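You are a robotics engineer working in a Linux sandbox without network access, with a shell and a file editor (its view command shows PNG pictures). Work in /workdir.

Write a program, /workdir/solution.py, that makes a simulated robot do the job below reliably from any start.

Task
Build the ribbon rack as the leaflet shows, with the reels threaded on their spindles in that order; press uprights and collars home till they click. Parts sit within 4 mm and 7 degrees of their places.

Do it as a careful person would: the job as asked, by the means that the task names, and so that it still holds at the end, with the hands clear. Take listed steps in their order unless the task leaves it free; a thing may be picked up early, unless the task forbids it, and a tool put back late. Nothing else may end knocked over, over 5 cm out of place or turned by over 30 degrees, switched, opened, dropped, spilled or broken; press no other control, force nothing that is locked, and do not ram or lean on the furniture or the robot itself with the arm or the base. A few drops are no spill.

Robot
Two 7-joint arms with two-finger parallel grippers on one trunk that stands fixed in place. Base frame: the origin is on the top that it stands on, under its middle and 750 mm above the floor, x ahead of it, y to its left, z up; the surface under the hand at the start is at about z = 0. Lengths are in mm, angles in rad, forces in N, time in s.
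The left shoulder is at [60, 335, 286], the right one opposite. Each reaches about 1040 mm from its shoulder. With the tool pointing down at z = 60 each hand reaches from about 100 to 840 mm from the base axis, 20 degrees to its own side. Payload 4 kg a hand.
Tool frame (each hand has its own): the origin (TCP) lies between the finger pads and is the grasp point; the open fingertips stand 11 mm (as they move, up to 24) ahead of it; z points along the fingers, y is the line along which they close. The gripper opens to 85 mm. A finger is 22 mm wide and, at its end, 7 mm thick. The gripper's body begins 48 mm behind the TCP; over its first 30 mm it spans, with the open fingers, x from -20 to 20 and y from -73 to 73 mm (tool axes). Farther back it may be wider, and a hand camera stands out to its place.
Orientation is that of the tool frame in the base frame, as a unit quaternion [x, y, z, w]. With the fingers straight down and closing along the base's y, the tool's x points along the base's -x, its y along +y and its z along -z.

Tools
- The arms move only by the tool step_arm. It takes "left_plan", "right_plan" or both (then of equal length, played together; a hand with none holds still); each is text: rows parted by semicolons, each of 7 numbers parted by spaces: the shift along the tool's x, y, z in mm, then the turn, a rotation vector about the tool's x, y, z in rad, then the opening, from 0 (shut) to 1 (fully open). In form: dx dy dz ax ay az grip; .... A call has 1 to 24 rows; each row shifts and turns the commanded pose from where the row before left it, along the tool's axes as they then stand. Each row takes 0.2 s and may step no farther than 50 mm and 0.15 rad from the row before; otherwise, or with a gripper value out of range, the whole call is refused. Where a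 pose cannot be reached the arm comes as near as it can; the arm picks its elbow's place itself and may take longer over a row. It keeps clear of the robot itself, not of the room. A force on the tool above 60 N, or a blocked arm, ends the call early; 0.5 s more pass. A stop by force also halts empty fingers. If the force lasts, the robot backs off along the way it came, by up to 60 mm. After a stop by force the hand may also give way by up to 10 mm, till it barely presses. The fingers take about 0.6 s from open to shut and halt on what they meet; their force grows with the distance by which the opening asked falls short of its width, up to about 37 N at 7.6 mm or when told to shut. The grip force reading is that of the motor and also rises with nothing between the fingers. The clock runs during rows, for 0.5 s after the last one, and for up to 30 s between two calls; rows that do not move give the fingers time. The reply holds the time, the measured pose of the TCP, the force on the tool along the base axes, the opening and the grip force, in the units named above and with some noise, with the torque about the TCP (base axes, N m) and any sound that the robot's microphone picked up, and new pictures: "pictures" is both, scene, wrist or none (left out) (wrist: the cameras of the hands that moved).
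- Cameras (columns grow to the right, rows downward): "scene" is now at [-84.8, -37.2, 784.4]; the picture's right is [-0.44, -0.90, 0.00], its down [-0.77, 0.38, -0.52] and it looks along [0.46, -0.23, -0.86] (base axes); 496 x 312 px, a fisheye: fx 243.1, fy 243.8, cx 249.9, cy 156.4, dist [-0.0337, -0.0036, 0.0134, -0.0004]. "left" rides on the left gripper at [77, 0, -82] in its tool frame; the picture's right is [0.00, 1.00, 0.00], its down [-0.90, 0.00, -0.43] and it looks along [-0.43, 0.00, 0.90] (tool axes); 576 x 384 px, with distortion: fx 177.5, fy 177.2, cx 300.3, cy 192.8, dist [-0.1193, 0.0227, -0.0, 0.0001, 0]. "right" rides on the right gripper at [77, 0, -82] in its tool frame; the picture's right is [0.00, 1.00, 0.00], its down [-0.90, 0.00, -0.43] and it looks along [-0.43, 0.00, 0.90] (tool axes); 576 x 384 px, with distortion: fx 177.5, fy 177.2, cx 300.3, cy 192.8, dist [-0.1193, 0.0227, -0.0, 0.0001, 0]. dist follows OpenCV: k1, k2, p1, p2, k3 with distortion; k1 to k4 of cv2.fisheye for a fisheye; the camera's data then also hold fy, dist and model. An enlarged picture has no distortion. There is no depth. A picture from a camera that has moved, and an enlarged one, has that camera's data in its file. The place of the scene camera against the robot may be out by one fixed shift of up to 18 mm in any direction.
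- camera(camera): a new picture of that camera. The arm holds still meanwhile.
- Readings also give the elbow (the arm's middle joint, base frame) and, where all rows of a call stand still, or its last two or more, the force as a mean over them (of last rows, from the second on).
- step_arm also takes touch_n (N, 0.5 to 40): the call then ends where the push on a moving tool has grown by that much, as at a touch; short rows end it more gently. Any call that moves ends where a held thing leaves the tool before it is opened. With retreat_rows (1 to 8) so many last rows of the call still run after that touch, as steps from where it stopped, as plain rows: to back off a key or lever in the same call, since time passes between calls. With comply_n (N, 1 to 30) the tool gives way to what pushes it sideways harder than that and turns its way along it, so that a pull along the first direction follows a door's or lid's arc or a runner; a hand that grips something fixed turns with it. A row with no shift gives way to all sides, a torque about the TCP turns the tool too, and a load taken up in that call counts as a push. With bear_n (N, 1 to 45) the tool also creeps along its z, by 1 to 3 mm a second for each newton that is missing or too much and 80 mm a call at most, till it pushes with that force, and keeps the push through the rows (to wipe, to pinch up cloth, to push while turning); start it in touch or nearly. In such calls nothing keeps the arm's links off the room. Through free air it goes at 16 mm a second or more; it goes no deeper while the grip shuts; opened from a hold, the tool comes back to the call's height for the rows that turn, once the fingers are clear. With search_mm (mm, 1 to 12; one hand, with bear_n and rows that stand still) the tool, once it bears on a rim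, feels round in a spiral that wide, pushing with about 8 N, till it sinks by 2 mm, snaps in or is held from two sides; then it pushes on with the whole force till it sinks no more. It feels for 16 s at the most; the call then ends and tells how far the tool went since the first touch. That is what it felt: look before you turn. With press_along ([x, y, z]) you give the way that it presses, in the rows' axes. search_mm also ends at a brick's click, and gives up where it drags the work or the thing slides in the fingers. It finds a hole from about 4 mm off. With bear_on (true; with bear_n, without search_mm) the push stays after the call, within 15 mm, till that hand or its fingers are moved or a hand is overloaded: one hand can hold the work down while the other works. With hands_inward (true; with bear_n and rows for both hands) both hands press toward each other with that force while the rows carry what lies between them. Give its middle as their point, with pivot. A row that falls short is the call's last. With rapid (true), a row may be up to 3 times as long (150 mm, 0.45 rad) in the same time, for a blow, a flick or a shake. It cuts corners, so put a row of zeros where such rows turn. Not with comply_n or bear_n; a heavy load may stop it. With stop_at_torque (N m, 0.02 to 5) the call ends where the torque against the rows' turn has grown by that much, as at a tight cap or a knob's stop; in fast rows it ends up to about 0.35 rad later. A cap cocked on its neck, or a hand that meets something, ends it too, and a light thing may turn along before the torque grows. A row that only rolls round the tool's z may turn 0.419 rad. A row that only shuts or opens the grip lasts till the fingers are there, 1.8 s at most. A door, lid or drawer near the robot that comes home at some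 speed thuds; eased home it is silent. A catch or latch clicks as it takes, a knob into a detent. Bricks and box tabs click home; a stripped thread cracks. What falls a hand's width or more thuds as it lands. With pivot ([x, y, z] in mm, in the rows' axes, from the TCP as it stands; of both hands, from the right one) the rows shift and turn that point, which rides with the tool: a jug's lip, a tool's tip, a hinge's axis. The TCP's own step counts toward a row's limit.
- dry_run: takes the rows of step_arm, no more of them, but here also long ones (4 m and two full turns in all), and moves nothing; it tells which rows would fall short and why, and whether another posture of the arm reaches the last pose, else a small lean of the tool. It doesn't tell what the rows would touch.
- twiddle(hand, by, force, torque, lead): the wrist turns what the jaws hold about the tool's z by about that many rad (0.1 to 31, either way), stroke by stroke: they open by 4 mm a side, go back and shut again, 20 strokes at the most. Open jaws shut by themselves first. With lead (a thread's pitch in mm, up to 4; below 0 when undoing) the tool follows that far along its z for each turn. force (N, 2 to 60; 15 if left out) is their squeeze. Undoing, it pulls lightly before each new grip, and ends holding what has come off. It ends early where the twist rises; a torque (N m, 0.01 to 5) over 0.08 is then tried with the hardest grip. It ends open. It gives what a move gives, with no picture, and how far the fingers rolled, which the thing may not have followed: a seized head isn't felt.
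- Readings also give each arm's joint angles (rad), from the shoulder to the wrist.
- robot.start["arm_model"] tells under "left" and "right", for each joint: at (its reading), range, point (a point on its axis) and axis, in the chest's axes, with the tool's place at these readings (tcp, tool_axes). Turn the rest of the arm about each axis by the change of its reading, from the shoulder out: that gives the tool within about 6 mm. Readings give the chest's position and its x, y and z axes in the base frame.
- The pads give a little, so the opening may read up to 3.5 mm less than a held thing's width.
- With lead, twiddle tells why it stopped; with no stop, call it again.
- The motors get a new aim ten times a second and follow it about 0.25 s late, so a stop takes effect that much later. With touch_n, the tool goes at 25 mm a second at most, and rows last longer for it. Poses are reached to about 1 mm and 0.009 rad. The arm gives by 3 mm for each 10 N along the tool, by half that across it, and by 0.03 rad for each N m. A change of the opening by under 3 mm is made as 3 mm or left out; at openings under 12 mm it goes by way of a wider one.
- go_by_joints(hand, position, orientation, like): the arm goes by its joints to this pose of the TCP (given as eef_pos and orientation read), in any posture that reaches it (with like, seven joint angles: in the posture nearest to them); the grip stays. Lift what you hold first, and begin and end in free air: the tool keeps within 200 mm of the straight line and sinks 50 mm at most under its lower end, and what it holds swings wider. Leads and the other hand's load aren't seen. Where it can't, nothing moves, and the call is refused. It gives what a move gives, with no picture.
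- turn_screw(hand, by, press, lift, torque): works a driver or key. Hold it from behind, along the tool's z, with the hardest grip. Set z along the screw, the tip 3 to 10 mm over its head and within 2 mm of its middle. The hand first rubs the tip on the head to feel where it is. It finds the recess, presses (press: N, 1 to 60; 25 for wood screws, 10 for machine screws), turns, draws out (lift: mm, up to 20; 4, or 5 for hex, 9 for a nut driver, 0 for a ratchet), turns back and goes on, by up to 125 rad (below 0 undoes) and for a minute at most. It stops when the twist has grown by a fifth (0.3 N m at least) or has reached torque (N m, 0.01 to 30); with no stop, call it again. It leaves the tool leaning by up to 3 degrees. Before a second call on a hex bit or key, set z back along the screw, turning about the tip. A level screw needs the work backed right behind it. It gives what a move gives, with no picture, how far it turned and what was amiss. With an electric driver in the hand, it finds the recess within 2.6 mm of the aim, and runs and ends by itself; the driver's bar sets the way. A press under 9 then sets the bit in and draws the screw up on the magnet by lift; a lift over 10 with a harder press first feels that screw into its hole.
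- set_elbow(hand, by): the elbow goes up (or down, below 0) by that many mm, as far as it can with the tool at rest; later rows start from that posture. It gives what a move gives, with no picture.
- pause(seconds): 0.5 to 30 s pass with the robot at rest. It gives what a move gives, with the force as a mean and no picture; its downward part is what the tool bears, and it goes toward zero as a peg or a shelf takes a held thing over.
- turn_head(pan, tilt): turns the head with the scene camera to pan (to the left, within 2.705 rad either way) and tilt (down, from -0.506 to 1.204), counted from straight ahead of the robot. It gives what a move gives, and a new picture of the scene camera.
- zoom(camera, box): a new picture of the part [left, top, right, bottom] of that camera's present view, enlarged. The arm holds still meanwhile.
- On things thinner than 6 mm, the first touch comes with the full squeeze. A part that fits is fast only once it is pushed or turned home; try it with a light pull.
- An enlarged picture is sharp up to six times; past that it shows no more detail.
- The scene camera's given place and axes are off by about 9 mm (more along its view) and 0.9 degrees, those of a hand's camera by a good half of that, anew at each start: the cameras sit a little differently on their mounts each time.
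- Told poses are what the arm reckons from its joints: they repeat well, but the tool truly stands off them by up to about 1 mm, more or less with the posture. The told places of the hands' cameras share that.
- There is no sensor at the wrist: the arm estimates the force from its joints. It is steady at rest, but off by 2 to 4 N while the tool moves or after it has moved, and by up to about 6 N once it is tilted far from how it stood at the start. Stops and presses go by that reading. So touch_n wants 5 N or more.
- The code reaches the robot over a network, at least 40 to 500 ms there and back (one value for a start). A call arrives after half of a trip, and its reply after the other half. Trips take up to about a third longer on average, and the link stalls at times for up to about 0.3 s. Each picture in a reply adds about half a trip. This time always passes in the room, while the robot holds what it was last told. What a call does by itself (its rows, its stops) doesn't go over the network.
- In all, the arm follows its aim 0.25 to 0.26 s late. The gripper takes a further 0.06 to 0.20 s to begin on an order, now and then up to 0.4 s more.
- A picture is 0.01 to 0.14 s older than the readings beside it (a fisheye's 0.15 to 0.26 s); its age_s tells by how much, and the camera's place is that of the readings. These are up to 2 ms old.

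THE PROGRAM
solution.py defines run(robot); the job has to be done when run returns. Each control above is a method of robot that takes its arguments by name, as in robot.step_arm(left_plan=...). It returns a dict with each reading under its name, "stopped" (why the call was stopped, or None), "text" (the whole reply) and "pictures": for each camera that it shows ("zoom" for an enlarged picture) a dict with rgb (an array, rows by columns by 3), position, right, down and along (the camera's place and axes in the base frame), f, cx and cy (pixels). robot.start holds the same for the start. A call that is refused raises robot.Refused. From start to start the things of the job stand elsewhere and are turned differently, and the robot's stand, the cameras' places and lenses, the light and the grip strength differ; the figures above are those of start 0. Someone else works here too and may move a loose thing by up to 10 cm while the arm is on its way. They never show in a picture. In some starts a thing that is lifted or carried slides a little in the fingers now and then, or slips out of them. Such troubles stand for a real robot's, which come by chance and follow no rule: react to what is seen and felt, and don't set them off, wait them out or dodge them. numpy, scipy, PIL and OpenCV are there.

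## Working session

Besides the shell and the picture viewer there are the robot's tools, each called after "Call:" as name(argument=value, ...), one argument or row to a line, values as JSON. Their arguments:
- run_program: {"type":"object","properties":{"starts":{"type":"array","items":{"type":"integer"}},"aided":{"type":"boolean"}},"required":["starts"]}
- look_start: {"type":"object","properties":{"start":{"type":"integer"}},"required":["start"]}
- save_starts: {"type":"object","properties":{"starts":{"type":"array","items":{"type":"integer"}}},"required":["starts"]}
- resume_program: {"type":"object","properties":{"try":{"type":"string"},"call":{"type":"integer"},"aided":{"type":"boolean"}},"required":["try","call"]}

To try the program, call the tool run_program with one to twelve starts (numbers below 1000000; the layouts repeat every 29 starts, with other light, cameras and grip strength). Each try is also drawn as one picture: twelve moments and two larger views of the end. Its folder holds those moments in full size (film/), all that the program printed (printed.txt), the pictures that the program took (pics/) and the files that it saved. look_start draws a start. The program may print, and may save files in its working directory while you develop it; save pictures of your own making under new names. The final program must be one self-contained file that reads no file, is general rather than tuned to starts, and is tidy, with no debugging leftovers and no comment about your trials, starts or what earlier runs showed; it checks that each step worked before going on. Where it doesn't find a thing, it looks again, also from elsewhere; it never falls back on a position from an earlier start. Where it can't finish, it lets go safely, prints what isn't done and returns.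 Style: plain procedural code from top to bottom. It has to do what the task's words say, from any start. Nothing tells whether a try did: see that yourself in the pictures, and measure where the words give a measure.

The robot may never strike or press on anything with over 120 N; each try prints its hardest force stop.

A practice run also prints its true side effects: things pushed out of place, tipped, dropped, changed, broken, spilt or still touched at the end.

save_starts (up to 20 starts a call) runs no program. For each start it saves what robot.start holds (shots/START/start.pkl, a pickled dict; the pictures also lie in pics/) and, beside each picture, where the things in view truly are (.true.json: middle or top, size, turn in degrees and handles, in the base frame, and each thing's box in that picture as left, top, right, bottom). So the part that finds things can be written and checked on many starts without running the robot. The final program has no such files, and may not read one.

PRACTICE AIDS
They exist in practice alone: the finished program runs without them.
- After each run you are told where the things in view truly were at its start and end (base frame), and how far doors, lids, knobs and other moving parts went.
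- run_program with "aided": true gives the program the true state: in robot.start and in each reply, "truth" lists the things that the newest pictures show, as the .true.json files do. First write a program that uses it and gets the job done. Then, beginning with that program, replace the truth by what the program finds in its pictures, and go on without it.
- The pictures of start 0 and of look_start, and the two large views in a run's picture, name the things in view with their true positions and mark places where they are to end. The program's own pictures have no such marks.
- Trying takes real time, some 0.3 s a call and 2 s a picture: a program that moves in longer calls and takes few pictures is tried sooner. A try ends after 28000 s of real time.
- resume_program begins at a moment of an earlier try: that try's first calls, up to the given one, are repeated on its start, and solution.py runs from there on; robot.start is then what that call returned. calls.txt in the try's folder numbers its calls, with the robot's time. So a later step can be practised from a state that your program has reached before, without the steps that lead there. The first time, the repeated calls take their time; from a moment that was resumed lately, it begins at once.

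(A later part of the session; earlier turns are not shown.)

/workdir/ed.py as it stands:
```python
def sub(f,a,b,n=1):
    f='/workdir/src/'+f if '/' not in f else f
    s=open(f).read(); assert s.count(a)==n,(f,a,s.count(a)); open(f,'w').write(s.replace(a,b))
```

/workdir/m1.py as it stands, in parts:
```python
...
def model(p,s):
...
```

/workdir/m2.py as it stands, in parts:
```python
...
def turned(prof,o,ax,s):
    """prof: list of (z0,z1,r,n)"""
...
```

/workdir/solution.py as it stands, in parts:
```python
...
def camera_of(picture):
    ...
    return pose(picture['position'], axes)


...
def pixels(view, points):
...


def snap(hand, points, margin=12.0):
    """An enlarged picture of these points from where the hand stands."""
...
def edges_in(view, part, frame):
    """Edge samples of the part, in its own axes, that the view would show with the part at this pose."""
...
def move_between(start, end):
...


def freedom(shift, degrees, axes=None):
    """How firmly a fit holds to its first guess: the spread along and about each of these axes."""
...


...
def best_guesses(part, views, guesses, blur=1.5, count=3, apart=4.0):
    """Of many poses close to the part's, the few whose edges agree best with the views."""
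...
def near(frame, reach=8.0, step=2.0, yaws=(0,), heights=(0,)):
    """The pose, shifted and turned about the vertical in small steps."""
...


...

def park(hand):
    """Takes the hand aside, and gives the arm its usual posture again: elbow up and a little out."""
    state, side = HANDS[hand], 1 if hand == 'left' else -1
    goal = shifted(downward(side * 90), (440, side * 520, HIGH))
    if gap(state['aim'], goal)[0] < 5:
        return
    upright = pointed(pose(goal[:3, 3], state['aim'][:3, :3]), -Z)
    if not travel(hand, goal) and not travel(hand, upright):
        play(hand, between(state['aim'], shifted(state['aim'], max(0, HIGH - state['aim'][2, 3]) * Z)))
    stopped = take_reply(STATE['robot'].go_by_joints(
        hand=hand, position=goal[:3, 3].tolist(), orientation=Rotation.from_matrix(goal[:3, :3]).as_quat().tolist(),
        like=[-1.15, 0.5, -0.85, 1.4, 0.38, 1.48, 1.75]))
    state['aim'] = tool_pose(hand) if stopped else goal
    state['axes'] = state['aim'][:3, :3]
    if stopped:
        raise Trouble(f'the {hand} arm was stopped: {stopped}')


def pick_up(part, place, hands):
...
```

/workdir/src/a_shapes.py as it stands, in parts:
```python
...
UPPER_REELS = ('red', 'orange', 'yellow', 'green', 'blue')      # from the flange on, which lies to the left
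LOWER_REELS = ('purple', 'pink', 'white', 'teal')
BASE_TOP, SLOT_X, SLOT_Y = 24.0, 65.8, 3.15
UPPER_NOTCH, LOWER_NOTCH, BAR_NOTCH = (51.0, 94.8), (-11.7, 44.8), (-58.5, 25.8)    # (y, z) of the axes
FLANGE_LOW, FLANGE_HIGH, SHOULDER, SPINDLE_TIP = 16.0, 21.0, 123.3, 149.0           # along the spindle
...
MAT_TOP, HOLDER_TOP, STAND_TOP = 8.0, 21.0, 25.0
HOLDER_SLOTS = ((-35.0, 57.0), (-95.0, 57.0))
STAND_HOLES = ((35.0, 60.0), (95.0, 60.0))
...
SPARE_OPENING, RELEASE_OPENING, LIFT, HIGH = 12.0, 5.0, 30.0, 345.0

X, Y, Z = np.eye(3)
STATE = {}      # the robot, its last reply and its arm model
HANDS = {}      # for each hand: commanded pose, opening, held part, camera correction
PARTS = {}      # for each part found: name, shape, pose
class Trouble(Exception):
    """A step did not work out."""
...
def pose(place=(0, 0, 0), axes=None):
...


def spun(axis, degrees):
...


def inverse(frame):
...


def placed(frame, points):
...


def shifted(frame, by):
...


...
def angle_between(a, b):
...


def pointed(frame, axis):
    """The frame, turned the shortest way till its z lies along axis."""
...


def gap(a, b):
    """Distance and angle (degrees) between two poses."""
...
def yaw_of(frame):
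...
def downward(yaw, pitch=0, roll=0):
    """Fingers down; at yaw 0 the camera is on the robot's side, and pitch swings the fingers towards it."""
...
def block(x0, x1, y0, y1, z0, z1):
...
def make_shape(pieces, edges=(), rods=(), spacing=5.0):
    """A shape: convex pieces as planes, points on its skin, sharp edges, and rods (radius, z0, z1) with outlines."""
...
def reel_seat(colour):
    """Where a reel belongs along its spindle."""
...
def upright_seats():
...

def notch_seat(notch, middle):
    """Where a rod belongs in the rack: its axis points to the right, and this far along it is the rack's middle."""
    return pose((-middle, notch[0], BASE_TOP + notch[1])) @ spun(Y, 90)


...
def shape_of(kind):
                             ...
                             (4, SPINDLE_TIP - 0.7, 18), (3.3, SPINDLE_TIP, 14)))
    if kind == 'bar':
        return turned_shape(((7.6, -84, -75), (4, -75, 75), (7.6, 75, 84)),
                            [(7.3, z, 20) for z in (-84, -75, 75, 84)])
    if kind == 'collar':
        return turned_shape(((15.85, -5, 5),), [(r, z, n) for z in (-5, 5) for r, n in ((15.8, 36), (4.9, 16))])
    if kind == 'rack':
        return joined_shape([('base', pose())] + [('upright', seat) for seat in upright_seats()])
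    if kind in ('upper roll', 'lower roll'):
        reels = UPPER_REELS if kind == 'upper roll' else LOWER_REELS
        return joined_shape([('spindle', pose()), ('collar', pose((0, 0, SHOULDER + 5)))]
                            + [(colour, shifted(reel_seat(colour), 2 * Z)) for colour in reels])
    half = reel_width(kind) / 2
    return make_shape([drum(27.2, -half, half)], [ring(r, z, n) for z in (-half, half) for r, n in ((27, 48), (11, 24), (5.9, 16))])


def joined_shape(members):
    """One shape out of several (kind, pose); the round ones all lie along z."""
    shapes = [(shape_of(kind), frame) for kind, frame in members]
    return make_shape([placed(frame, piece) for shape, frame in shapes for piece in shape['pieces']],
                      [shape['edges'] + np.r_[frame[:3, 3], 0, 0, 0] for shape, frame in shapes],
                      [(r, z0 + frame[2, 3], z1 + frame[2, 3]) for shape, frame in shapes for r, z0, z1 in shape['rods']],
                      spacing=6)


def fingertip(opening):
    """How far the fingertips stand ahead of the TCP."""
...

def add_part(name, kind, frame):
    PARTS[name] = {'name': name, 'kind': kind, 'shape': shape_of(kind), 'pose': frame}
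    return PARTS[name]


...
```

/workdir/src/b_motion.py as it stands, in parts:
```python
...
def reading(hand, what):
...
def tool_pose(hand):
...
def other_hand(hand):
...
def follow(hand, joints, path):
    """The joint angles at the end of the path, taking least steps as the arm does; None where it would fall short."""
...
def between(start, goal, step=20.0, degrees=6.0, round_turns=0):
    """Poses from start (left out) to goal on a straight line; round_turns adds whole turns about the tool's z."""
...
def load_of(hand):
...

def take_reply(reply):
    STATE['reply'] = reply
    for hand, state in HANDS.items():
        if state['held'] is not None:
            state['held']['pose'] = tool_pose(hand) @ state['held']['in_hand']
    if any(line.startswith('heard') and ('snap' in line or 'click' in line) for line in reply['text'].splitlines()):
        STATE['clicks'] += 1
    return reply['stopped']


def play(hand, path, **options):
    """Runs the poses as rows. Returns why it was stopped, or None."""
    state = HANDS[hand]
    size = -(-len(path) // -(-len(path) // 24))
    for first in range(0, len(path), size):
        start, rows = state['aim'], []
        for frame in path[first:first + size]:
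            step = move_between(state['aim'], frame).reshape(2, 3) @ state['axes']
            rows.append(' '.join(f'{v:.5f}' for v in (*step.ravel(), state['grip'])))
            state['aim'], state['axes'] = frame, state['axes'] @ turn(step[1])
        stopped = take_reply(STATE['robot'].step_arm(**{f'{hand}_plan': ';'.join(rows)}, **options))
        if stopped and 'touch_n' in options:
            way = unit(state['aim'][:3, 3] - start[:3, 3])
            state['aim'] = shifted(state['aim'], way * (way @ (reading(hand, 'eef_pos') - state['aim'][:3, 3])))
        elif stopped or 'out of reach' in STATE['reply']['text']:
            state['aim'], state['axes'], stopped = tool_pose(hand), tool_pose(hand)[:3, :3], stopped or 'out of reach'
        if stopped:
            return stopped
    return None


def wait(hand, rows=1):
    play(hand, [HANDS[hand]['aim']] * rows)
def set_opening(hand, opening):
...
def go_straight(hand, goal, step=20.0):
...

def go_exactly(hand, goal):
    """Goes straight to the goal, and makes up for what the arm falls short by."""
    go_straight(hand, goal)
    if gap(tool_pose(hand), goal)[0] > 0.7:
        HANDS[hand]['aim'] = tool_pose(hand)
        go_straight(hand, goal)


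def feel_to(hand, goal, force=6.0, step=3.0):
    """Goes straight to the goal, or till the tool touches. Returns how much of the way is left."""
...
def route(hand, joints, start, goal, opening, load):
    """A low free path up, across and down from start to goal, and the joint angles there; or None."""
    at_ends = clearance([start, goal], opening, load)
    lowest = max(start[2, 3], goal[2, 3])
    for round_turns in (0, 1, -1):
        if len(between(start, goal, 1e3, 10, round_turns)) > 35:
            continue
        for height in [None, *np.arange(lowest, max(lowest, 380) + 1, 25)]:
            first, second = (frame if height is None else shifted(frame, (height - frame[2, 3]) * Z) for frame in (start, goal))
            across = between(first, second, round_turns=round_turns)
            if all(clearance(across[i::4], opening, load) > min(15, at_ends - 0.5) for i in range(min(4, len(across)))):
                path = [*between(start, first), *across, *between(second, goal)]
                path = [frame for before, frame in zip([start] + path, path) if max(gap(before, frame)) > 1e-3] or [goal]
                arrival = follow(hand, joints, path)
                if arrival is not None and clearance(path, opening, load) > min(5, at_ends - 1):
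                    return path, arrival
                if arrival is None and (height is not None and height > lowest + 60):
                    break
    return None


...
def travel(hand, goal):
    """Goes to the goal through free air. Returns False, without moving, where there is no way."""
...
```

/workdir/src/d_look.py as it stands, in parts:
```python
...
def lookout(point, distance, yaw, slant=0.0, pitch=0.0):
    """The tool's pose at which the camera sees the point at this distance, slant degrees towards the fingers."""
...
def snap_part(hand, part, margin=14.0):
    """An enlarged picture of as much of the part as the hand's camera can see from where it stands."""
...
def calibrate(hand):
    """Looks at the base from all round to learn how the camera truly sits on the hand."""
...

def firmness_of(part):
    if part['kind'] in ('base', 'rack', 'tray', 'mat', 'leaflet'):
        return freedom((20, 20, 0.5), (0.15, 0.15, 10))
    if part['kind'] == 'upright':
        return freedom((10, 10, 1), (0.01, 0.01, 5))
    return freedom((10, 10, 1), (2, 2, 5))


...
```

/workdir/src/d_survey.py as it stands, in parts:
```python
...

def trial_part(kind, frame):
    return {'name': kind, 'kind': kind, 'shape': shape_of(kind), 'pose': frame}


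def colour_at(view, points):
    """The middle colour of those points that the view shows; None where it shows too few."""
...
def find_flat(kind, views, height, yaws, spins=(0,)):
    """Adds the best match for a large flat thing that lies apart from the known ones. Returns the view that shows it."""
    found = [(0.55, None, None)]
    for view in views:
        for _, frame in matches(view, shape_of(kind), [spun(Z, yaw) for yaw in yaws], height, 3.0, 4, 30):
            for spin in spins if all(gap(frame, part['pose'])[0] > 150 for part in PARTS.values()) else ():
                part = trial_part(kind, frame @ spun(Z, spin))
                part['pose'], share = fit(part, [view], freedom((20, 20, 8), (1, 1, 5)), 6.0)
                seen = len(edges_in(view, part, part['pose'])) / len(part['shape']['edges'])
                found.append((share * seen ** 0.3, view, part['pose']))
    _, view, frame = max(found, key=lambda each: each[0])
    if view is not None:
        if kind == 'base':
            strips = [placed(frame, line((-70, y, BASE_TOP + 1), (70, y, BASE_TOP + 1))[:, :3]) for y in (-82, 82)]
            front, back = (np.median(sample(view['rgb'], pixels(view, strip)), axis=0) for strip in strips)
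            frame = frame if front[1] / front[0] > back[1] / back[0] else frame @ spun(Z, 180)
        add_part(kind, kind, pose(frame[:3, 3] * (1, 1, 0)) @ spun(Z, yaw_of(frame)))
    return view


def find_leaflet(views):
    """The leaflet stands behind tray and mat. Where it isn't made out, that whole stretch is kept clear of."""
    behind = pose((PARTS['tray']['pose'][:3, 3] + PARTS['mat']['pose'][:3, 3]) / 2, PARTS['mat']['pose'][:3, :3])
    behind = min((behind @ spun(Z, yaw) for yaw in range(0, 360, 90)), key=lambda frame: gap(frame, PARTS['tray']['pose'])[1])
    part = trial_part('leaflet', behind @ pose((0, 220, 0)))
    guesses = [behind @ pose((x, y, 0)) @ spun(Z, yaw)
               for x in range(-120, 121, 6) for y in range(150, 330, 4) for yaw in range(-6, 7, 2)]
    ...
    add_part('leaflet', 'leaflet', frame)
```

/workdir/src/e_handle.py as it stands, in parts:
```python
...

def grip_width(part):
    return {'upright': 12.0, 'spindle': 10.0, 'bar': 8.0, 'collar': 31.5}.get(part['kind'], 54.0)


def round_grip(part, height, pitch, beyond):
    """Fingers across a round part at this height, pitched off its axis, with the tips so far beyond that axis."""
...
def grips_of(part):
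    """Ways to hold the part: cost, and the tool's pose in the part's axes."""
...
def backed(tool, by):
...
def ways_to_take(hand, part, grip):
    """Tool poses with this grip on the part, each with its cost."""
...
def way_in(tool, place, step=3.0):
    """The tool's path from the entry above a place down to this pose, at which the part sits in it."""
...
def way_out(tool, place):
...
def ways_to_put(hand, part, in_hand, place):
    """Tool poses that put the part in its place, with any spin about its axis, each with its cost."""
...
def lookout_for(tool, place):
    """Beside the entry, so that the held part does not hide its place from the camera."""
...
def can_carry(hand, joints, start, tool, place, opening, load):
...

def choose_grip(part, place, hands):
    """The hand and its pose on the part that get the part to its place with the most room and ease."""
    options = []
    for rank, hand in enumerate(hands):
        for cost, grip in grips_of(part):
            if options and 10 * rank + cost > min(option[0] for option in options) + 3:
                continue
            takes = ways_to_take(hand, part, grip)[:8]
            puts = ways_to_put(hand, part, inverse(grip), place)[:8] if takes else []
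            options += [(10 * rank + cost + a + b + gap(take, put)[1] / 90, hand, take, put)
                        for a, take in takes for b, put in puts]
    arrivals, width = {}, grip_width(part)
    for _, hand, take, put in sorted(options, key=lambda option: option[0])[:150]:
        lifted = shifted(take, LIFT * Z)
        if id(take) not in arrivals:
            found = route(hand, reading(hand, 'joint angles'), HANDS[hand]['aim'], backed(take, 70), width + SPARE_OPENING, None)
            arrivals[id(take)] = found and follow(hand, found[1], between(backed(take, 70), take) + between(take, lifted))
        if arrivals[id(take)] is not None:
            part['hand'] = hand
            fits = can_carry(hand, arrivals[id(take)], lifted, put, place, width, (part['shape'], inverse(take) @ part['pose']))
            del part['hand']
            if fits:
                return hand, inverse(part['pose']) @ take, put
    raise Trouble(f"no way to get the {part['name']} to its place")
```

View /tmp/m.png

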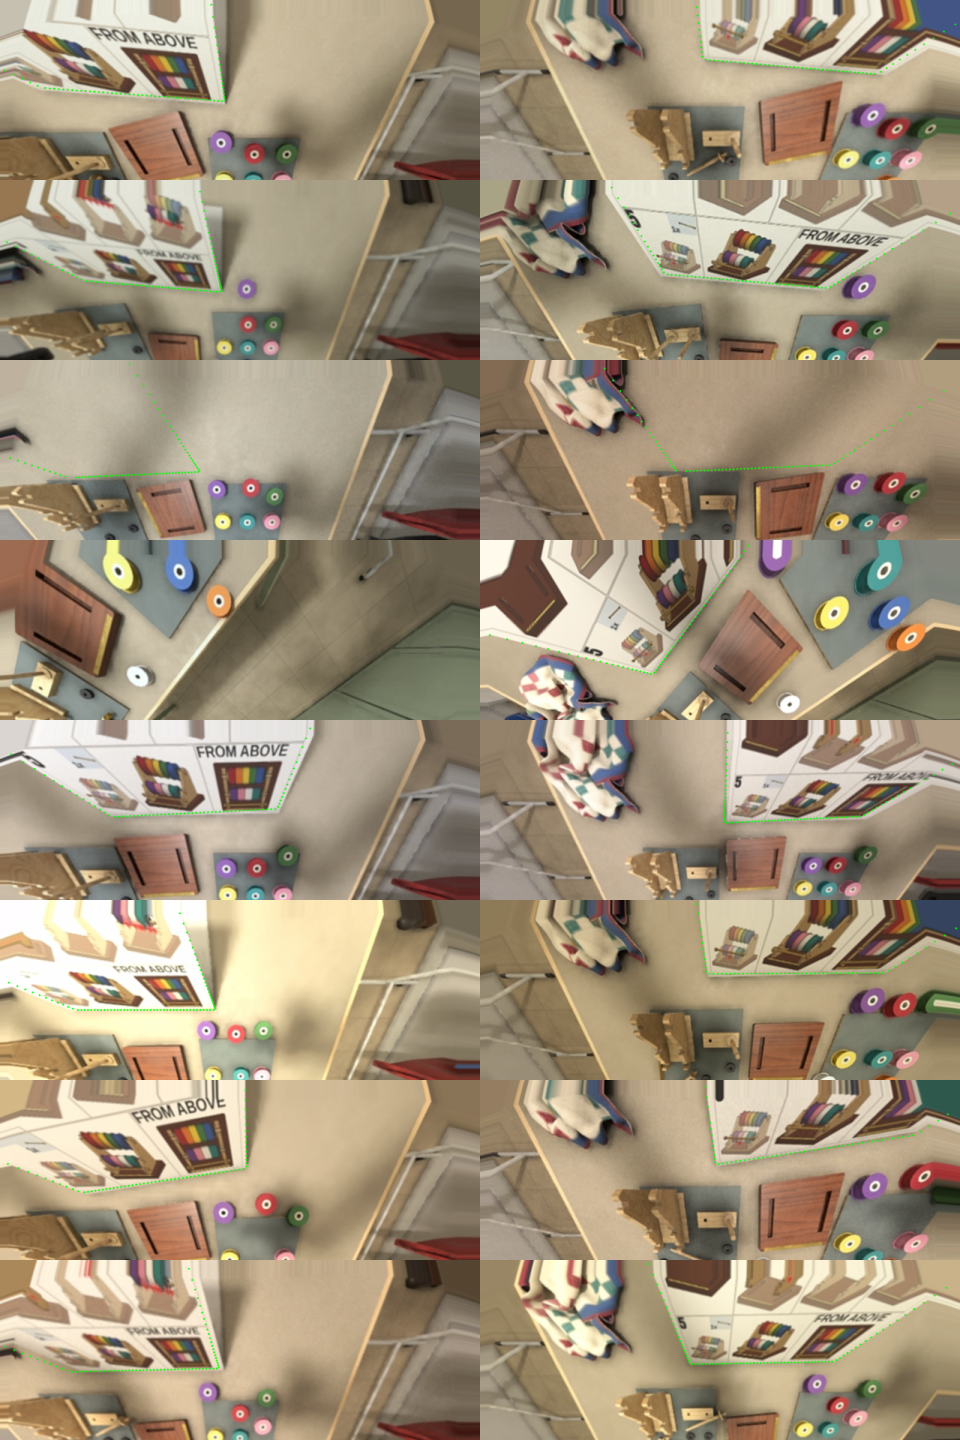

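```bash
cd /workdir && mv src/d_survey.py src/da_survey.py && sed -i "s/\[a-z\]_\*/[a-z]*_*/" mk.py && sed -i "s/\[a-y\]_\*/[a-y]*_*/" off.py && python3 - <<'E'
from ed import sub
# ---- shapes
sub('a_shapes.py','''def joined_shape(members):
    """One shape out of several (kind, pose); the round ones all lie along z."""
    shapes = [(shape_of(kind), frame) for kind, frame in members]
    return make_shape([placed(frame, piece) for shape, frame in shapes for piece in shape['pieces']],
''','''def joined_shape(members, loose=()):
    """One shape out of several (kind, pose), none of them turned. Loose ones have too much play to go by their edges."""
    shapes = [(shape_of(kind), frame) for kind, frame in members]
    return make_shape([placed(frame, piece) for kind, frame in (*members, *loose) for piece in shape_of(kind)['pieces']],
''')
sub('a_shapes.py','''        reels = UPPER_REELS if kind == 'upper roll' else LOWER_REELS
        return joined_shape([('spindle', pose()), ('collar', pose((0, 0, SHOULDER + 5)))]
                            + [(colour, shifted(reel_seat(colour), 2 * Z)) for colour in reels])
''','''        return joined_shape([('spindle', pose()), ('collar', pose((0, 0, SHOULDER + 5)))],
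                            [(colour, reel_seat(colour)) for colour in ROLLS[kind]])
''')
sub('a_shapes.py',"    if kind in ('upper roll', 'lower roll'):\n        return joined","    if kind in ROLLS:\n        return joined")
sub('a_shapes.py',"BASE_TOP, SLOT_X","ROLLS = {'upper roll': UPPER_REELS, 'lower roll': LOWER_REELS}\nBASE_TOP, SLOT_X")
sub('a_shapes.py',"""def add_part(name, kind, frame):
    PARTS[name] = {'name': name, 'kind': kind, 'shape': shape_of(kind), 'pose': frame}
    return PARTS[name]
""","""def new_part(name, kind, frame, on=None):
    return {'name': name, 'kind': kind, 'shape': shape_of(kind), 'pose': frame, 'on': on}


def add_part(name, kind, frame, on=None):
    PARTS[name] = new_part(name, kind, frame, on)
    return PARTS[name]


def move_part(part, frame):
    \"\"\"Gives the part a new pose, and takes along what sits in it.\"\"\"
    for other in PARTS.values():
        if other['on'] is part:
            move_part(other, frame @ inverse(part['pose']) @ other['pose'])
    part['pose'] = frame


def grip_width(part):
    return {'upright': 12.0, 'spindle': 10.0, 'bar': 8.0, 'collar': 31.5}.get(part['kind'], 54.0)
""")
sub('a_shapes.py','''def notch_seat(''','''def stand_seats():
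    return [pose((*hole, STAND_TOP - FLANGE_LOW)) for hole in STAND_HOLES]


def notch_seat(''')
sub('e_handle.py',"""def grip_width(part):
    return {'upright': 12.0, 'spindle': 10.0, 'bar': 8.0, 'collar': 31.5}.get(part['kind'], 54.0)


""","")
sub('e_handle.py',"if kind in ('upper roll', 'lower roll'):","if kind in ROLLS:")
# ---- motion
sub('b_motion.py',"""            state['aim'], state['axes'], stopped = tool_pose(hand), tool_pose(hand)[:3, :3], stopped or 'out of reach'
""","""            state['aim'], state['axes'], stopped = tool_pose(hand), tool_pose(hand)[:3, :3], stopped or 'out of reach'
        part = state['held']
        if part is not None and state['grip'] == 0 and not grips(hand, part):
            state['held'] = None
            del PARTS[part['name']]
            raise Trouble(f"the {part['name']} slipped out")
""")
sub('b_motion.py',"""def take_reply(reply):""","""def grips(hand, part):
    return abs(reading(hand, 'gripper_width') + 1.5 - grip_width(part)) < 4.5


def take_reply(reply):""")
sub('b_motion.py',"across = between(first, second, round_turns=round_turns)","across = between(first, second, 28, 7.5, round_turns)")
s=open('src/b_motion.py').read()
s+='''

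def park(hand):
    """Takes the hand aside, and gives the arm its usual posture again: elbow up and a little out."""
    state, side = HANDS[hand], 1 if hand == 'left' else -1
    goal = shifted(downward(side * 90), (440, side * 560, HIGH))
    if gap(state['aim'], goal)[0] < 5:
        return
    if not travel(hand, goal) and not travel(hand, pointed(pose(goal[:3, 3], state['aim'][:3, :3]), -Z)):
        rise(hand, HIGH - state['aim'][2, 3])
    stopped = take_reply(STATE['robot'].go_by_joints(
        hand=hand, position=goal[:3, 3].tolist(), orientation=Rotation.from_matrix(goal[:3, :3]).as_quat().tolist(),
        like=[-1.15, 0.5, -0.85, 1.4, 0.38, 1.48, 1.75]))
    state['aim'] = tool_pose(hand) if stopped else goal
    state['axes'] = state['aim'][:3, :3]
    if stopped:
        raise Trouble(f'the {hand} arm was stopped: {stopped}')
'''
s=s.replace('''def go_exactly(''','''def rise(hand, by):
    """Goes straight up, as far as it can."""
    if by > 1:
        play(hand, between(HANDS[hand]['aim'], shifted(HANDS[hand]['aim'], by * Z)))


def go_exactly(''')
open('src/b_motion.py','w').write(s)
# ---- look
s=open('src/d_look.py').read()
s=s[:s.index('def firmness_of')]+'''def refit(part, views, reach=8.0):
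    """Fits a resting part anew, close to where it is thought to be. Returns its pose and the share borne out."""
    kind, frame = part['kind'], part['pose']
    guesses = near(frame, reach, yaws=(-2, 0, 2))
    if kind in ('base', 'rack', 'tray', 'mat', 'leaflet'):
        firm = freedom((20, 20, 0.5), (0.15, 0.15, 10))
    elif kind == 'upright':
        firm = freedom((10, 10, 1), (0.01, 0.01, 5))
    elif part['on'] is PARTS['tray']:
        firm, leans = freedom((0.2, 0.2, 0.01), 2), np.linspace(-0.05, 0.05, 11)
        guesses = [pointed(frame, (x, y, 1)) for x in leans for y in leans]
    else:
        firm = freedom((10, 10, 1), (2, 2, 5))
    frame, share = best_fit(part, views, firm, [frame] + best_guesses(part, views, guesses))
    if part['shape']['rods'] and kind != 'collar' and abs(frame[2, 2]) < 0.7:
        frame, share = best_fit(part, views, firm, [frame @ pose((0, 0, z)) for z in (0, -9, -6, -3, 3, 6, 9)], 2.0)
    return frame, share


def check_part(part, views):
    """Whether the views show the part about where it is thought to be; if so, its pose is put right."""
    frame, share = refit(part, views)
    if share > GOOD_FIT:
        move_part(part, frame)
    return share > GOOD_FIT


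def check_held(hand):
    """Measures how the part lies in the fingers, in which it may have slid or swung. Returns whether that worked."""
    part, tool = HANDS[hand]['held'], tool_pose(hand)
    view = snap_part(hand, part, 10)
    pad = tool @ pose((0, 0, fingertip(grip_width(part)) - 10))
    slips = [pad @ pose((x, 0, z)) @ spun(Y, angle) @ inverse(pad) @ part['pose']
             for x in range(-10, 11, 2) for z in range(-6, 17, 2) for angle in range(-24, 25, 3)]
    square = 0.01 if part['kind'] == 'upright' else 0.6
    firm = freedom((4, 0.7, 4), (square, 5, square), tool[:3, :3], pad[:3, 3] - part['pose'][:3, 3])
    frame, share = best_fit(part, [view], firm, [part['pose']] + best_guesses(part, [view], slips, blur=1.0, apart=3), 2.0)
    if share > GOOD_FIT - 0.1:
        part['pose'], part['in_hand'] = frame, inverse(tool) @ frame
    return share > GOOD_FIT - 0.1
'''
open('src/d_look.py','w').write(s)
sub('a_shapes.py',"\nX, Y, Z = np.eye(3)","GOOD_FIT = 0.65     # the share of a part's edges that a picture has to bear out\n\nX, Y, Z = np.eye(3)")
# ---- grips
s=open('src/e_handle.py').read()
s=s[:s.index('def choose_grip')]+'''def choose_grip(part, place, hands):
    """The hand and its pose on the part that get the part to its place with the most room and ease."""
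    width, arrivals = grip_width(part), {}
    queue = [(8 * rank + cost + 3, hand, grip, None, None) for rank, hand in enumerate(hands) for cost, grip in grips_of(part)]
    for _ in range(500):
        if not queue:
            break
        queue.sort(key=lambda option: -option[0])
        cost, hand, grip, take, put = queue.pop()
        if take is None:
            takes = ways_to_take(hand, part, grip)[:8]
            puts = ways_to_put(hand, part, inverse(grip), place)[:6] if takes else []
            queue += [(cost - 3 + a + b + gap(take, put)[1] / 90, hand, grip, take, put) for a, take in takes for b, put in puts]
            continue
        lifted, key = shifted(take, LIFT * Z), (hand, take.tobytes())
        if key not in arrivals:
            found = route(hand, reading(hand, 'joint angles'), HANDS[hand]['aim'], backed(take, 70), width + SPARE_OPENING, None)
            arrivals[key] = found and follow(hand, found[1], between(backed(take, 70), take) + between(take, lifted))
        if arrivals[key] is not None:
            part['hand'] = hand
            fits = can_carry(hand, arrivals[key], lifted, put, place, width, (part['shape'], inverse(grip)))
            del part['hand']
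            if fits:
                return hand, inverse(part['pose']) @ take
    raise Trouble(f"there is no way to get the {part['name']} to its place")
'''
open('src/e_handle.py','w').write(s)
# ---- survey
s=open('src/da_survey.py').read()
s=s.replace('''def trial_part(kind, frame):
    return {'name': kind, 'kind': kind, 'shape': shape_of(kind), 'pose': frame}


''','').replace("trial_part(kind, frame @","new_part(kind, kind, frame @")
s=s[:s.index('def find_leaflet')]+'''def bench_axes():
    """Midway between tray and mat, with x from the tray to the mat."""
    tray, mat = PARTS['tray']['pose'][:3, 3], PARTS['mat']['pose'][:3, 3]
    return pose((tray + mat) / 2 * (1, 1, 0)) @ spun(Z, np.degrees(np.arctan2(mat[1] - tray[1], mat[0] - tray[0])))


def find_leaflet(views):
    """The leaflet's easel, where there is one, stands between the work and the robot."""
    bench, found = bench_axes(), []
    part = new_part('leaflet', 'leaflet', bench @ pose((0, 220, 0)))
    guesses = [bench @ pose((x, y, 0)) @ spun(Z, yaw)
               for x in range(-150, 151, 6) for y in range(160, 300, 4) for yaw in range(-12, 13, 2)]
    for view in views:
        found.append(best_fit(part, [view], freedom((20, 20, 5), (1, 1, 3)), best_guesses(part, [view], guesses, 4.0, 5, 12), 8.0))
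    frame, share = max(found, key=lambda each: each[1])
    if share > 0.45:
        add_part('leaflet', 'leaflet', frame)


def look_down(spot, tiles):
    """Pictures of tiles of the table (x, y and half sizes, in the spot's axes), taken from high above the spot."""
    goal = lookout(spot[:3, 3], (HIGH + 82) / np.cos(np.radians(9)), yaw_of(spot) - 90, 9)
    for hand in sorted(HANDS, key=lambda hand: abs(np.hypot(*(goal[:2, 3] - STATE['shoulders'][hand][:2])) - 450)):
        park(other_hand(hand))
        if HANDS[hand]['grip'] < 1:
            set_opening(hand, 85)
        if travel(hand, goal):
            return [snap(hand, placed(spot, block(x - w, x + w, y - h, y + h, 10, 10)), 0) for x, y, w, h in tiles]
    return []


def find_bench():
    """Finds base, tray, mat and leaflet, from more and more places. Returns the pictures."""
    views = []
    for spots in (((480, -230), (450, 130)), ((560, -80), (330, 60)), ((330, -300), (500, 330))):
        for x, y in spots:
            views += look_down(pose((x, y, 0)) @ spun(Z, 90), [(0, 0, 400, 265)])
        for kind, height, most, spins in (('base', BASE_TOP, 180, (0, 180)), ('tray', MAT_TOP, 180, (0, 180)), ('mat', MAT_TOP, 90, (0,))):
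            if kind not in PARTS and find_flat(kind, views, height, range(0, most, 2), spins) is None:
                break
        else:
            find_leaflet(views)
            return views
    raise Trouble('base, tray and mat were not all found')


def look_round(again):
    """Pictures of the whole bench; each time again they are taken from other places."""
    x, y = ((0, 0), (70, 40), (-70, -40), (-20, 90))[again % 4]
    places = sorted((-360, -160, 110, 300), reverse=bool(gap(HANDS['left']['aim'], bench_axes())[0] < gap(HANDS['right']['aim'], bench_axes())[0]))
    return [view for along in places
            for view in look_down(bench_axes() @ pose((along + x, y, 0)), [(0, side * 110, 215, 143) for side in (-1, 1)])]
'''
open('src/da_survey.py','w').write(s)
E
cat > src/f_steps.py <<'E'
# ---------------------------------------------------------------- taking and putting

def place_on(on, seat, way, entered, aside=0, click=False):
    """A seat in another part, the way to it, and from how far above the seat on a part counts as being in."""
    return {'on': on, 'seat': seat, 'way': way, 'entered': entered, 'aside': aside, 'click': click}


def pick_up(part, place, hands):
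    """Takes the part so that it can go to its place. Returns the hand."""
    hand, grip = choose_grip(part, place, hands)
    width = grip_width(part)
    park(other_hand(hand))
    set_opening(hand, width + SPARE_OPENING)
    if not travel(hand, backed(part['pose'] @ grip, 70)):
        raise Trouble(f"there is no way to the {part['name']}")
    if not check_part(part, [snap_part(hand, part)]):
        raise Trouble(f"the {part['name']} is not where it was")
    tool = part['pose'] @ grip
    go_straight(hand, backed(tool, 35))
    if feel_to(hand, tool) > 2.5:
        go_straight(hand, backed(tool, 70))
        raise Trouble(f"something is in the way of the {part['name']}")
    set_opening(hand, 0)
    if not grips(hand, part):
        set_opening(hand, width + SPARE_OPENING)
        go_straight(hand, backed(tool, 70))
        raise Trouble(f"the fingers missed the {part['name']}")
    HANDS[hand]['held'] = part
    part.update(hand=hand, in_hand=inverse(grip), on=None, taken_from=(part['pose'], part['on']))
    go_straight(hand, shifted(tool, LIFT * Z), 6)
    return hand


def let_go(hand, on):
    part = HANDS[hand]['held']
    set_opening(hand, grip_width(part) + RELEASE_OPENING)
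    HANDS[hand]['held'] = None
    del part['hand']
    part['on'] = on


def line_up(hand, place):
    """Carries the held part to the entry of its place and measures both. Returns the tool's pose with the part home."""
    part, width = HANDS[hand]['held'], grip_width(HANDS[hand]['held'])
    for _ in range(3):
        ways = ways_to_put(hand, part, part['in_hand'], place)
        for _, tool in sorted(ways, key=lambda way: way[0] + gap(HANDS[hand]['aim'], way[1])[1] / 90):
            if can_carry(hand, reading(hand, 'joint angles'), HANDS[hand]['aim'], tool, place, width, load_of(hand)):
                break
        else:
            raise Trouble(f"there is no way to carry the {part['name']}")
        seat = inverse(place['on']['pose']) @ tool @ part['in_hand']
        travel(hand, lookout_for(tool, place))
        if not check_held(hand):
            raise Trouble(f"the {part['name']} lies badly in the fingers")
        if not check_part(place['on'], [snap_part(hand, place['on'])]):
            raise Trouble(f"the {place['on']['name']} is not where it was")
        measured = place['on']['pose'] @ seat @ inverse(part['in_hand'])
        if gap(measured, tool)[0] < 6 and gap(measured, tool)[1] < 4:
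            break
    return measured


def lower_into(hand, tool, place):
    """Lowers the held part into its place, and feels for the hole if it meets the rim. Returns whether it is in."""
    state, path = HANDS[hand], way_in(tool, place)

    def short():
        return reading(hand, 'eef_pos')[2] - tool[2, 3]

    go_exactly(hand, path[0])
    play(hand, path[1:], touch_n=6)
    if short() > place['entered']:
        play(hand, [frame for frame in path if frame[2, 3] < state['aim'][2, 3]], touch_n=11)
    if short() > place['entered']:
        play(hand, [state['aim']] * 3, bear_n=9, search_mm=4, press_along=(-state['aim'][2, :3]).tolist())
        state['aim'] = shifted(tool_pose(hand), -max(0, reading(hand, 'wrist_force')[2]) / 2 * Z)
        feel_to(hand, shifted(state['aim'], -short() * Z))
    if short() > place['entered']:
        play(hand, [frame for frame in path[::-1] if frame[2, 3] > tool[2, 3] + short() + 2] or path[:1])
        return False
    return True


def press(hand, most):
    """Pushes down harder and harder, till it clicks or up to this force."""
    start, clicks = tool_pose(hand), STATE['clicks']
    aim = HANDS[hand]['aim']
    for _ in range(14):
        aim = shifted(aim, -np.clip((most + 2 - reading(hand, 'wrist_force')[2]) / 2, 1, 4) * Z)
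        if play(hand, between(HANDS[hand]['aim'], aim, 2.5) + [aim]) or STATE['clicks'] > clicks:
            break
        if reading(hand, 'wrist_force')[2] > most or reading(hand, 'eef_pos')[2] < start[2, 3] - 10:
            break
    go_straight(hand, shifted(HANDS[hand]['aim'], (reading(hand, 'eef_pos')[2] - HANDS[hand]['aim'][2, 3]) * Z), 6)


def press_from_above(hand, part):
    """Presses a part home with the fingertips on top of it."""
    if part['kind'] == 'upright':
        opening, spot = 0, pose((0, LOWER_NOTCH[0] - 1, 58))
    else:
        opening, spot = 12, pose((0, 0, 5))
    tool = pointed(pose(placed(part['pose'] @ spot, (0, 0, fingertip(opening))), HANDS[hand]['aim'][:3, :3]), -Z)
    rise(hand, 30)
    set_opening(hand, opening)
    if travel(hand, shifted(tool, 25 * Z)):
        if feel_to(hand, shifted(tool, -3 * Z)) < 14:
            press(hand, 52)
        go_straight(hand, shifted(tool, 30 * Z))


def put(part, place, hands):
    """Takes the part to its place, and makes sure by the click or by a look that it sits there."""
    hand = pick_up(part, place, hands)
    clicks = STATE['clicks']
    if not any(lower_into(hand, line_up(hand, place), place) for _ in range(3)):
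        raise Trouble(f"the {part['name']} does not go in")
    if part['kind'] == 'upright' and STATE['clicks'] == clicks:
        press(hand, 22)
    let_go(hand, place['on'])
    part['pose'] = place['on']['pose'] @ place['seat']
    play(hand, way_out(HANDS[hand]['aim'], place))
    if place['click']:
        for _ in range(2):
            if STATE['clicks'] == clicks:
                press_from_above(hand, part)
        if STATE['clicks'] == clicks:
            raise Trouble(f"the {part['name']} did not click")
    elif not (check_part(part, [snap_part(hand, part)]) and sits_in(part, place)):
        raise Trouble(f"the {part['name']} does not sit right")


def sits_in(part, place):
    seat = place['on']['pose'] @ place['seat']
    return gap(part['pose'], seat)[0] < 4 and angle_between(part['pose'][:3, 2], seat[:3, 2]) < 6


def put_back(hand):
    """Sets the held part down where it was taken from, or else right below, and draws the hand away."""
    part = HANDS[hand]['held']
    frame, on = part['taken_from']
    tool = frame @ inverse(part['in_hand'])
    if travel(hand, shifted(tool, LIFT * Z)):
        lower_into(hand, tool, place_on(PARTS['tray'], frame, [(0, 0, LIFT)], LIFT if on is None else 6))
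    feel_to(hand, shifted(HANDS[hand]['aim'], -placed(part['pose'], part['shape']['skin'])[:, 2].min() * Z))
    let_go(hand, on if gap(part['pose'], frame)[0] < 6 else None)
    play(hand, between(HANDS[hand]['aim'], backed(HANDS[hand]['aim'], 70)))
E
cat > src/g_main.py <<'E'
# ---------------------------------------------------------------- the job

def begin(robot):
    start = robot.start
    STATE.update(robot=robot, reply=start, chest=np.array(start['chest position']), clicks=0,
                 arms={hand: {key: np.array(value) for key, value in model.items()} for hand, model in start['arm_model'].items()})
    STATE['shoulders'] = {hand: STATE['chest'] + model['point'][1] for hand, model in STATE['arms'].items()}
    for hand in ('left', 'right'):
        lens = start['pictures'][hand]
        HANDS[hand] = {'aim': tool_pose(hand), 'axes': tool_pose(hand)[:3, :3], 'grip': 1.0, 'held': None, 'lens': lens,
                       'correction': np.eye(4), 'mount': inverse(tool_pose(hand)) @ camera_of(lens)}


def get_bearings():
    """Finds the large things, and learns from the base how the cameras sit on the hands."""
    for hand in HANDS:
        rise(hand, HIGH - HANDS[hand]['aim'][2, 3])
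        park(hand)
    views = find_bench()
    tray = PARTS['tray']
    for i in (0, 1):
        add_part(f'upright {i + 1}', 'upright', tray['pose'] @ pose((*HOLDER_SLOTS[i], HOLDER_TOP)), tray)
        add_part(f'spindle {i + 1}', 'spindle', tray['pose'] @ stand_seats()[i], tray)
    for hand in ('left', 'right'):
        park(other_hand(hand))
        calibrate(hand)
    for name in ('tray', 'mat', 'leaflet'):
        if name in PARTS:
            move_part(PARTS[name], refit(PARTS[name], views, 16)[0])


def join(name, members):
    """From now on these parts count as one, which lies as the first of them does."""
    first = PARTS[members[0]]
    for member in members:
        del PARTS[member]
    add_part(name, name, first['pose'], first['on'])


def set_upright(number):
    seat = upright_seats()[2 - number]
    put(PARTS[f'upright {number}'], place_on(PARTS['base'], seat, [(0, 0, 22)], 9, click=True), ('right', 'left'))
E
cat > src/z_dev.py <<'E'


# ================================================================ development only
import pickle, time, traceback, os
np.set_printoptions(precision=1, suppress=True, linewidth=200)
LOG = []; SHEET = []; CASES = []; CALLS = [0]
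def log(*a): LOG.append(f"[{CALLS[0]} t{STATE['reply']['t']}] " + ' '.join(str(x) for x in a))
class Counting:
    def __init__(s, r): s.r = r; s.start = r.start; s.Refused = r.Refused
    def __getattr__(s, n):
        def f(**k):
            CALLS[0] += 1; r = getattr(s.r, n)(**k)
            if 'left_eef_pos' in r:
                h = k.get('hand') or ('left' if 'left_plan' in k else 'right')
                snd = [l for l in r['text'].split('\n') if not l.startswith(('t:', 'left', 'right', 'chest', 'head'))]
                opts = {a: b for a, b in k.items() if 'plan' not in a and a != 'hand'} if n == 'step_arm' else ''
                LOG.append(f"  {CALLS[0]} {n} {h} {k.get(h+'_plan','').count(';')+1}r {opts or ''} t{r['t']} p{r[h+'_eef_pos']} e{np.array(r[h+'_eef_pos'])-HANDS[h]['aim'][:3,3]} F{r[h+'_wrist_force']} w{r[h+'_gripper_width']} q{np.array(r[h+'_joint angles'])} {' '.join(snd)[:200]}")
            return r
        return f
def draw(view, part, frame, text):
    im = np.ascontiguousarray(np.clip(view['rgb'], 0, 255).astype(np.uint8))
    for u, v in pixels(view, placed(frame, edges_in(view, part, frame)[:, :3])): cv2.circle(im, (int(u * 16), int(v * 16)), 14, (0, 255, 0), -1, cv2.LINE_AA, 4)
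    cv2.putText(im, text, (3, 15), 0, 0.5, (0, 255, 255), 1)
    return im
def state_now():
    return {'PARTS': {n: {k: (v['name'] if k == 'on' and v else v) for k, v in p.items() if k not in ('shape', 'taken_from')} for n, p in PARTS.items()},
            'HANDS': {h: {k: (v['name'] if k == 'held' and v else v) for k, v in s.items() if k != 'lens'} for h, s in HANDS.items()},
            'arms': STATE['arms'], 'shoulders': STATE['shoulders'], 'chest': STATE['chest'], 'calls': CALLS[0],
            'reply': {k: v for k, v in STATE['reply'].items() if k not in ('pictures', 'truth', 'arm_model')}}
PICS = []
def keep_case(tag, name=None, views=()):
    ids = []
    for v in views:
        if 'id' not in v:
            v['id'] = len(PICS); PICS.append(dict(v, rgb=cv2.imencode('.png', np.clip(v['rgb'] + .5, 0, 255).astype(np.uint8))[1]))
        ids.append(v['id'])
    CASES.append(dict(state_now(), tag=tag, name=name, views=ids)); return len(CASES) - 1
def note(n, tag, part, before, frame, share, views):
    m = move_between(before, frame)
    text = f"{len(SHEET)} k{n} c{CALLS[0]} {tag} {part['name']} {share:.2f} d{m[:3]} r{np.degrees(m[3:])}"
    log('fit', text, 'at', frame[:3, 3])
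    view = max(views, key=lambda v: len(edges_in(v, part, frame)))
    SHEET.append(cv2.imencode('.jpg', draw(view, part, frame, text)[..., ::-1], [1, 88])[1])
_refit, _check_held, _best_fit, _look_round, _find_bench, _choose_grip, _fit_camera = refit, check_held, best_fit, look_round, find_bench, choose_grip, fit_camera
LAST = {}
def best_fit(part, views, *a, **k):
    LAST['fit'] = r = _best_fit(part, views, *a, **k); LAST['views'] = views; return r
def refit(part, views, *a):
    n = keep_case('refit', part['name'], views); r = _refit(part, views, *a); note(n, 'rest', part, part['pose'], *r, views); return r
def check_held(hand):
    part = HANDS[hand]['held']; before = part['pose']; state = state_now(); r = _check_held(hand)
    n = keep_case('held', part['name'], LAST['views']); CASES[n].update(state); note(n, 'held', part, before, *LAST['fit'], LAST['views']); return r
def look_round(*a):
    r = _look_round(*a); log('look_round case', keep_case('round', None, r), len(r)); return r
def find_bench():
    r = _find_bench(); log('bench case', keep_case('bench', None, r), {n: (p['pose'][:2, 3], round(yaw_of(p['pose']))) for n, p in PARTS.items()}); return r
def fit_camera(hand, part, views):
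    n = keep_case('camera', hand, views); r = _fit_camera(hand, part, views); m = move_between(np.eye(4), HANDS[hand]['correction']); log('camera', n, hand, r, m[:3], np.degrees(m[3:]) * 10); return r
def choose_grip(part, place, hands):
    n = keep_case('grip', part['name']); CASES[n]['place'] = dict(place, on=place['on']['name']); t = time.process_time()
    h, g = _choose_grip(part, place, hands); log('grip case', n, part['name'], h, 'pitch', round(angle_between(g[:3, 2], -Z)), 'z', round(g[2, 3]), 'cpu', round(time.process_time() - t, 1)); return h, g
_init = Trouble.__init__
def _logged(s, *a): log('TROUBLE', *a); _init(s, *a)
Trouble.__init__ = _logged
_run = globals().get('run')
def run(robot):
    robot = Counting(robot); t0 = time.time()
    try: dev(robot)
    except Exception:
        print(traceback.format_exc()[-600:]); print('\n'.join(l[:200] for l in LOG[-2:]))
    finally:
        print('cpu', round(time.process_time()))
        open('log.txt', 'w').write('\n'.join(LOG)); pickle.dump(SHEET, open('sheet.pkl', 'wb')); pickle.dump((CASES, PICS), open('cases.pkl', 'wb'))
E
cat > mk.py <<'E'
import sys,glob
# mk.py devfile | final
fs=sorted(glob.glob('src/[a-z]*_*.py'))
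if sys.argv[1]=='final': s='\n\n'.join(open(f).read() for f in fs[:-1])
else: s='\n\n'.join(open(f).read() for f in fs)+'\n'+open(sys.argv[1]).read()
open('solution.py','w').write(s); compile(s,'s','exec'); print(len(s.splitlines()),'lines',[f[4:] for f in fs])
E
cat > dev.py <<'E'
def dev(robot):
    begin(robot); get_bearings()
    try:
        set_upright(1); set_upright(2)
        join('rack', ['base','upright 1','upright 2'])
    except Trouble as e:
        print(e)
        for h in HANDS:
            if HANDS[h]['held'] is not None: put_back(h)
    look_round(0)
E
python3 mk.py dev.py; python3 -m pyflakes solution.py 2>/dev/null | head
```

```text
1371 lines ['a_shapes.py', 'b_motion.py', 'c_vision.py', 'd_look.py', 'da_survey.py', 'e_handle.py', 'f_steps.py', 'g_main.py', 'z_dev.py']
```

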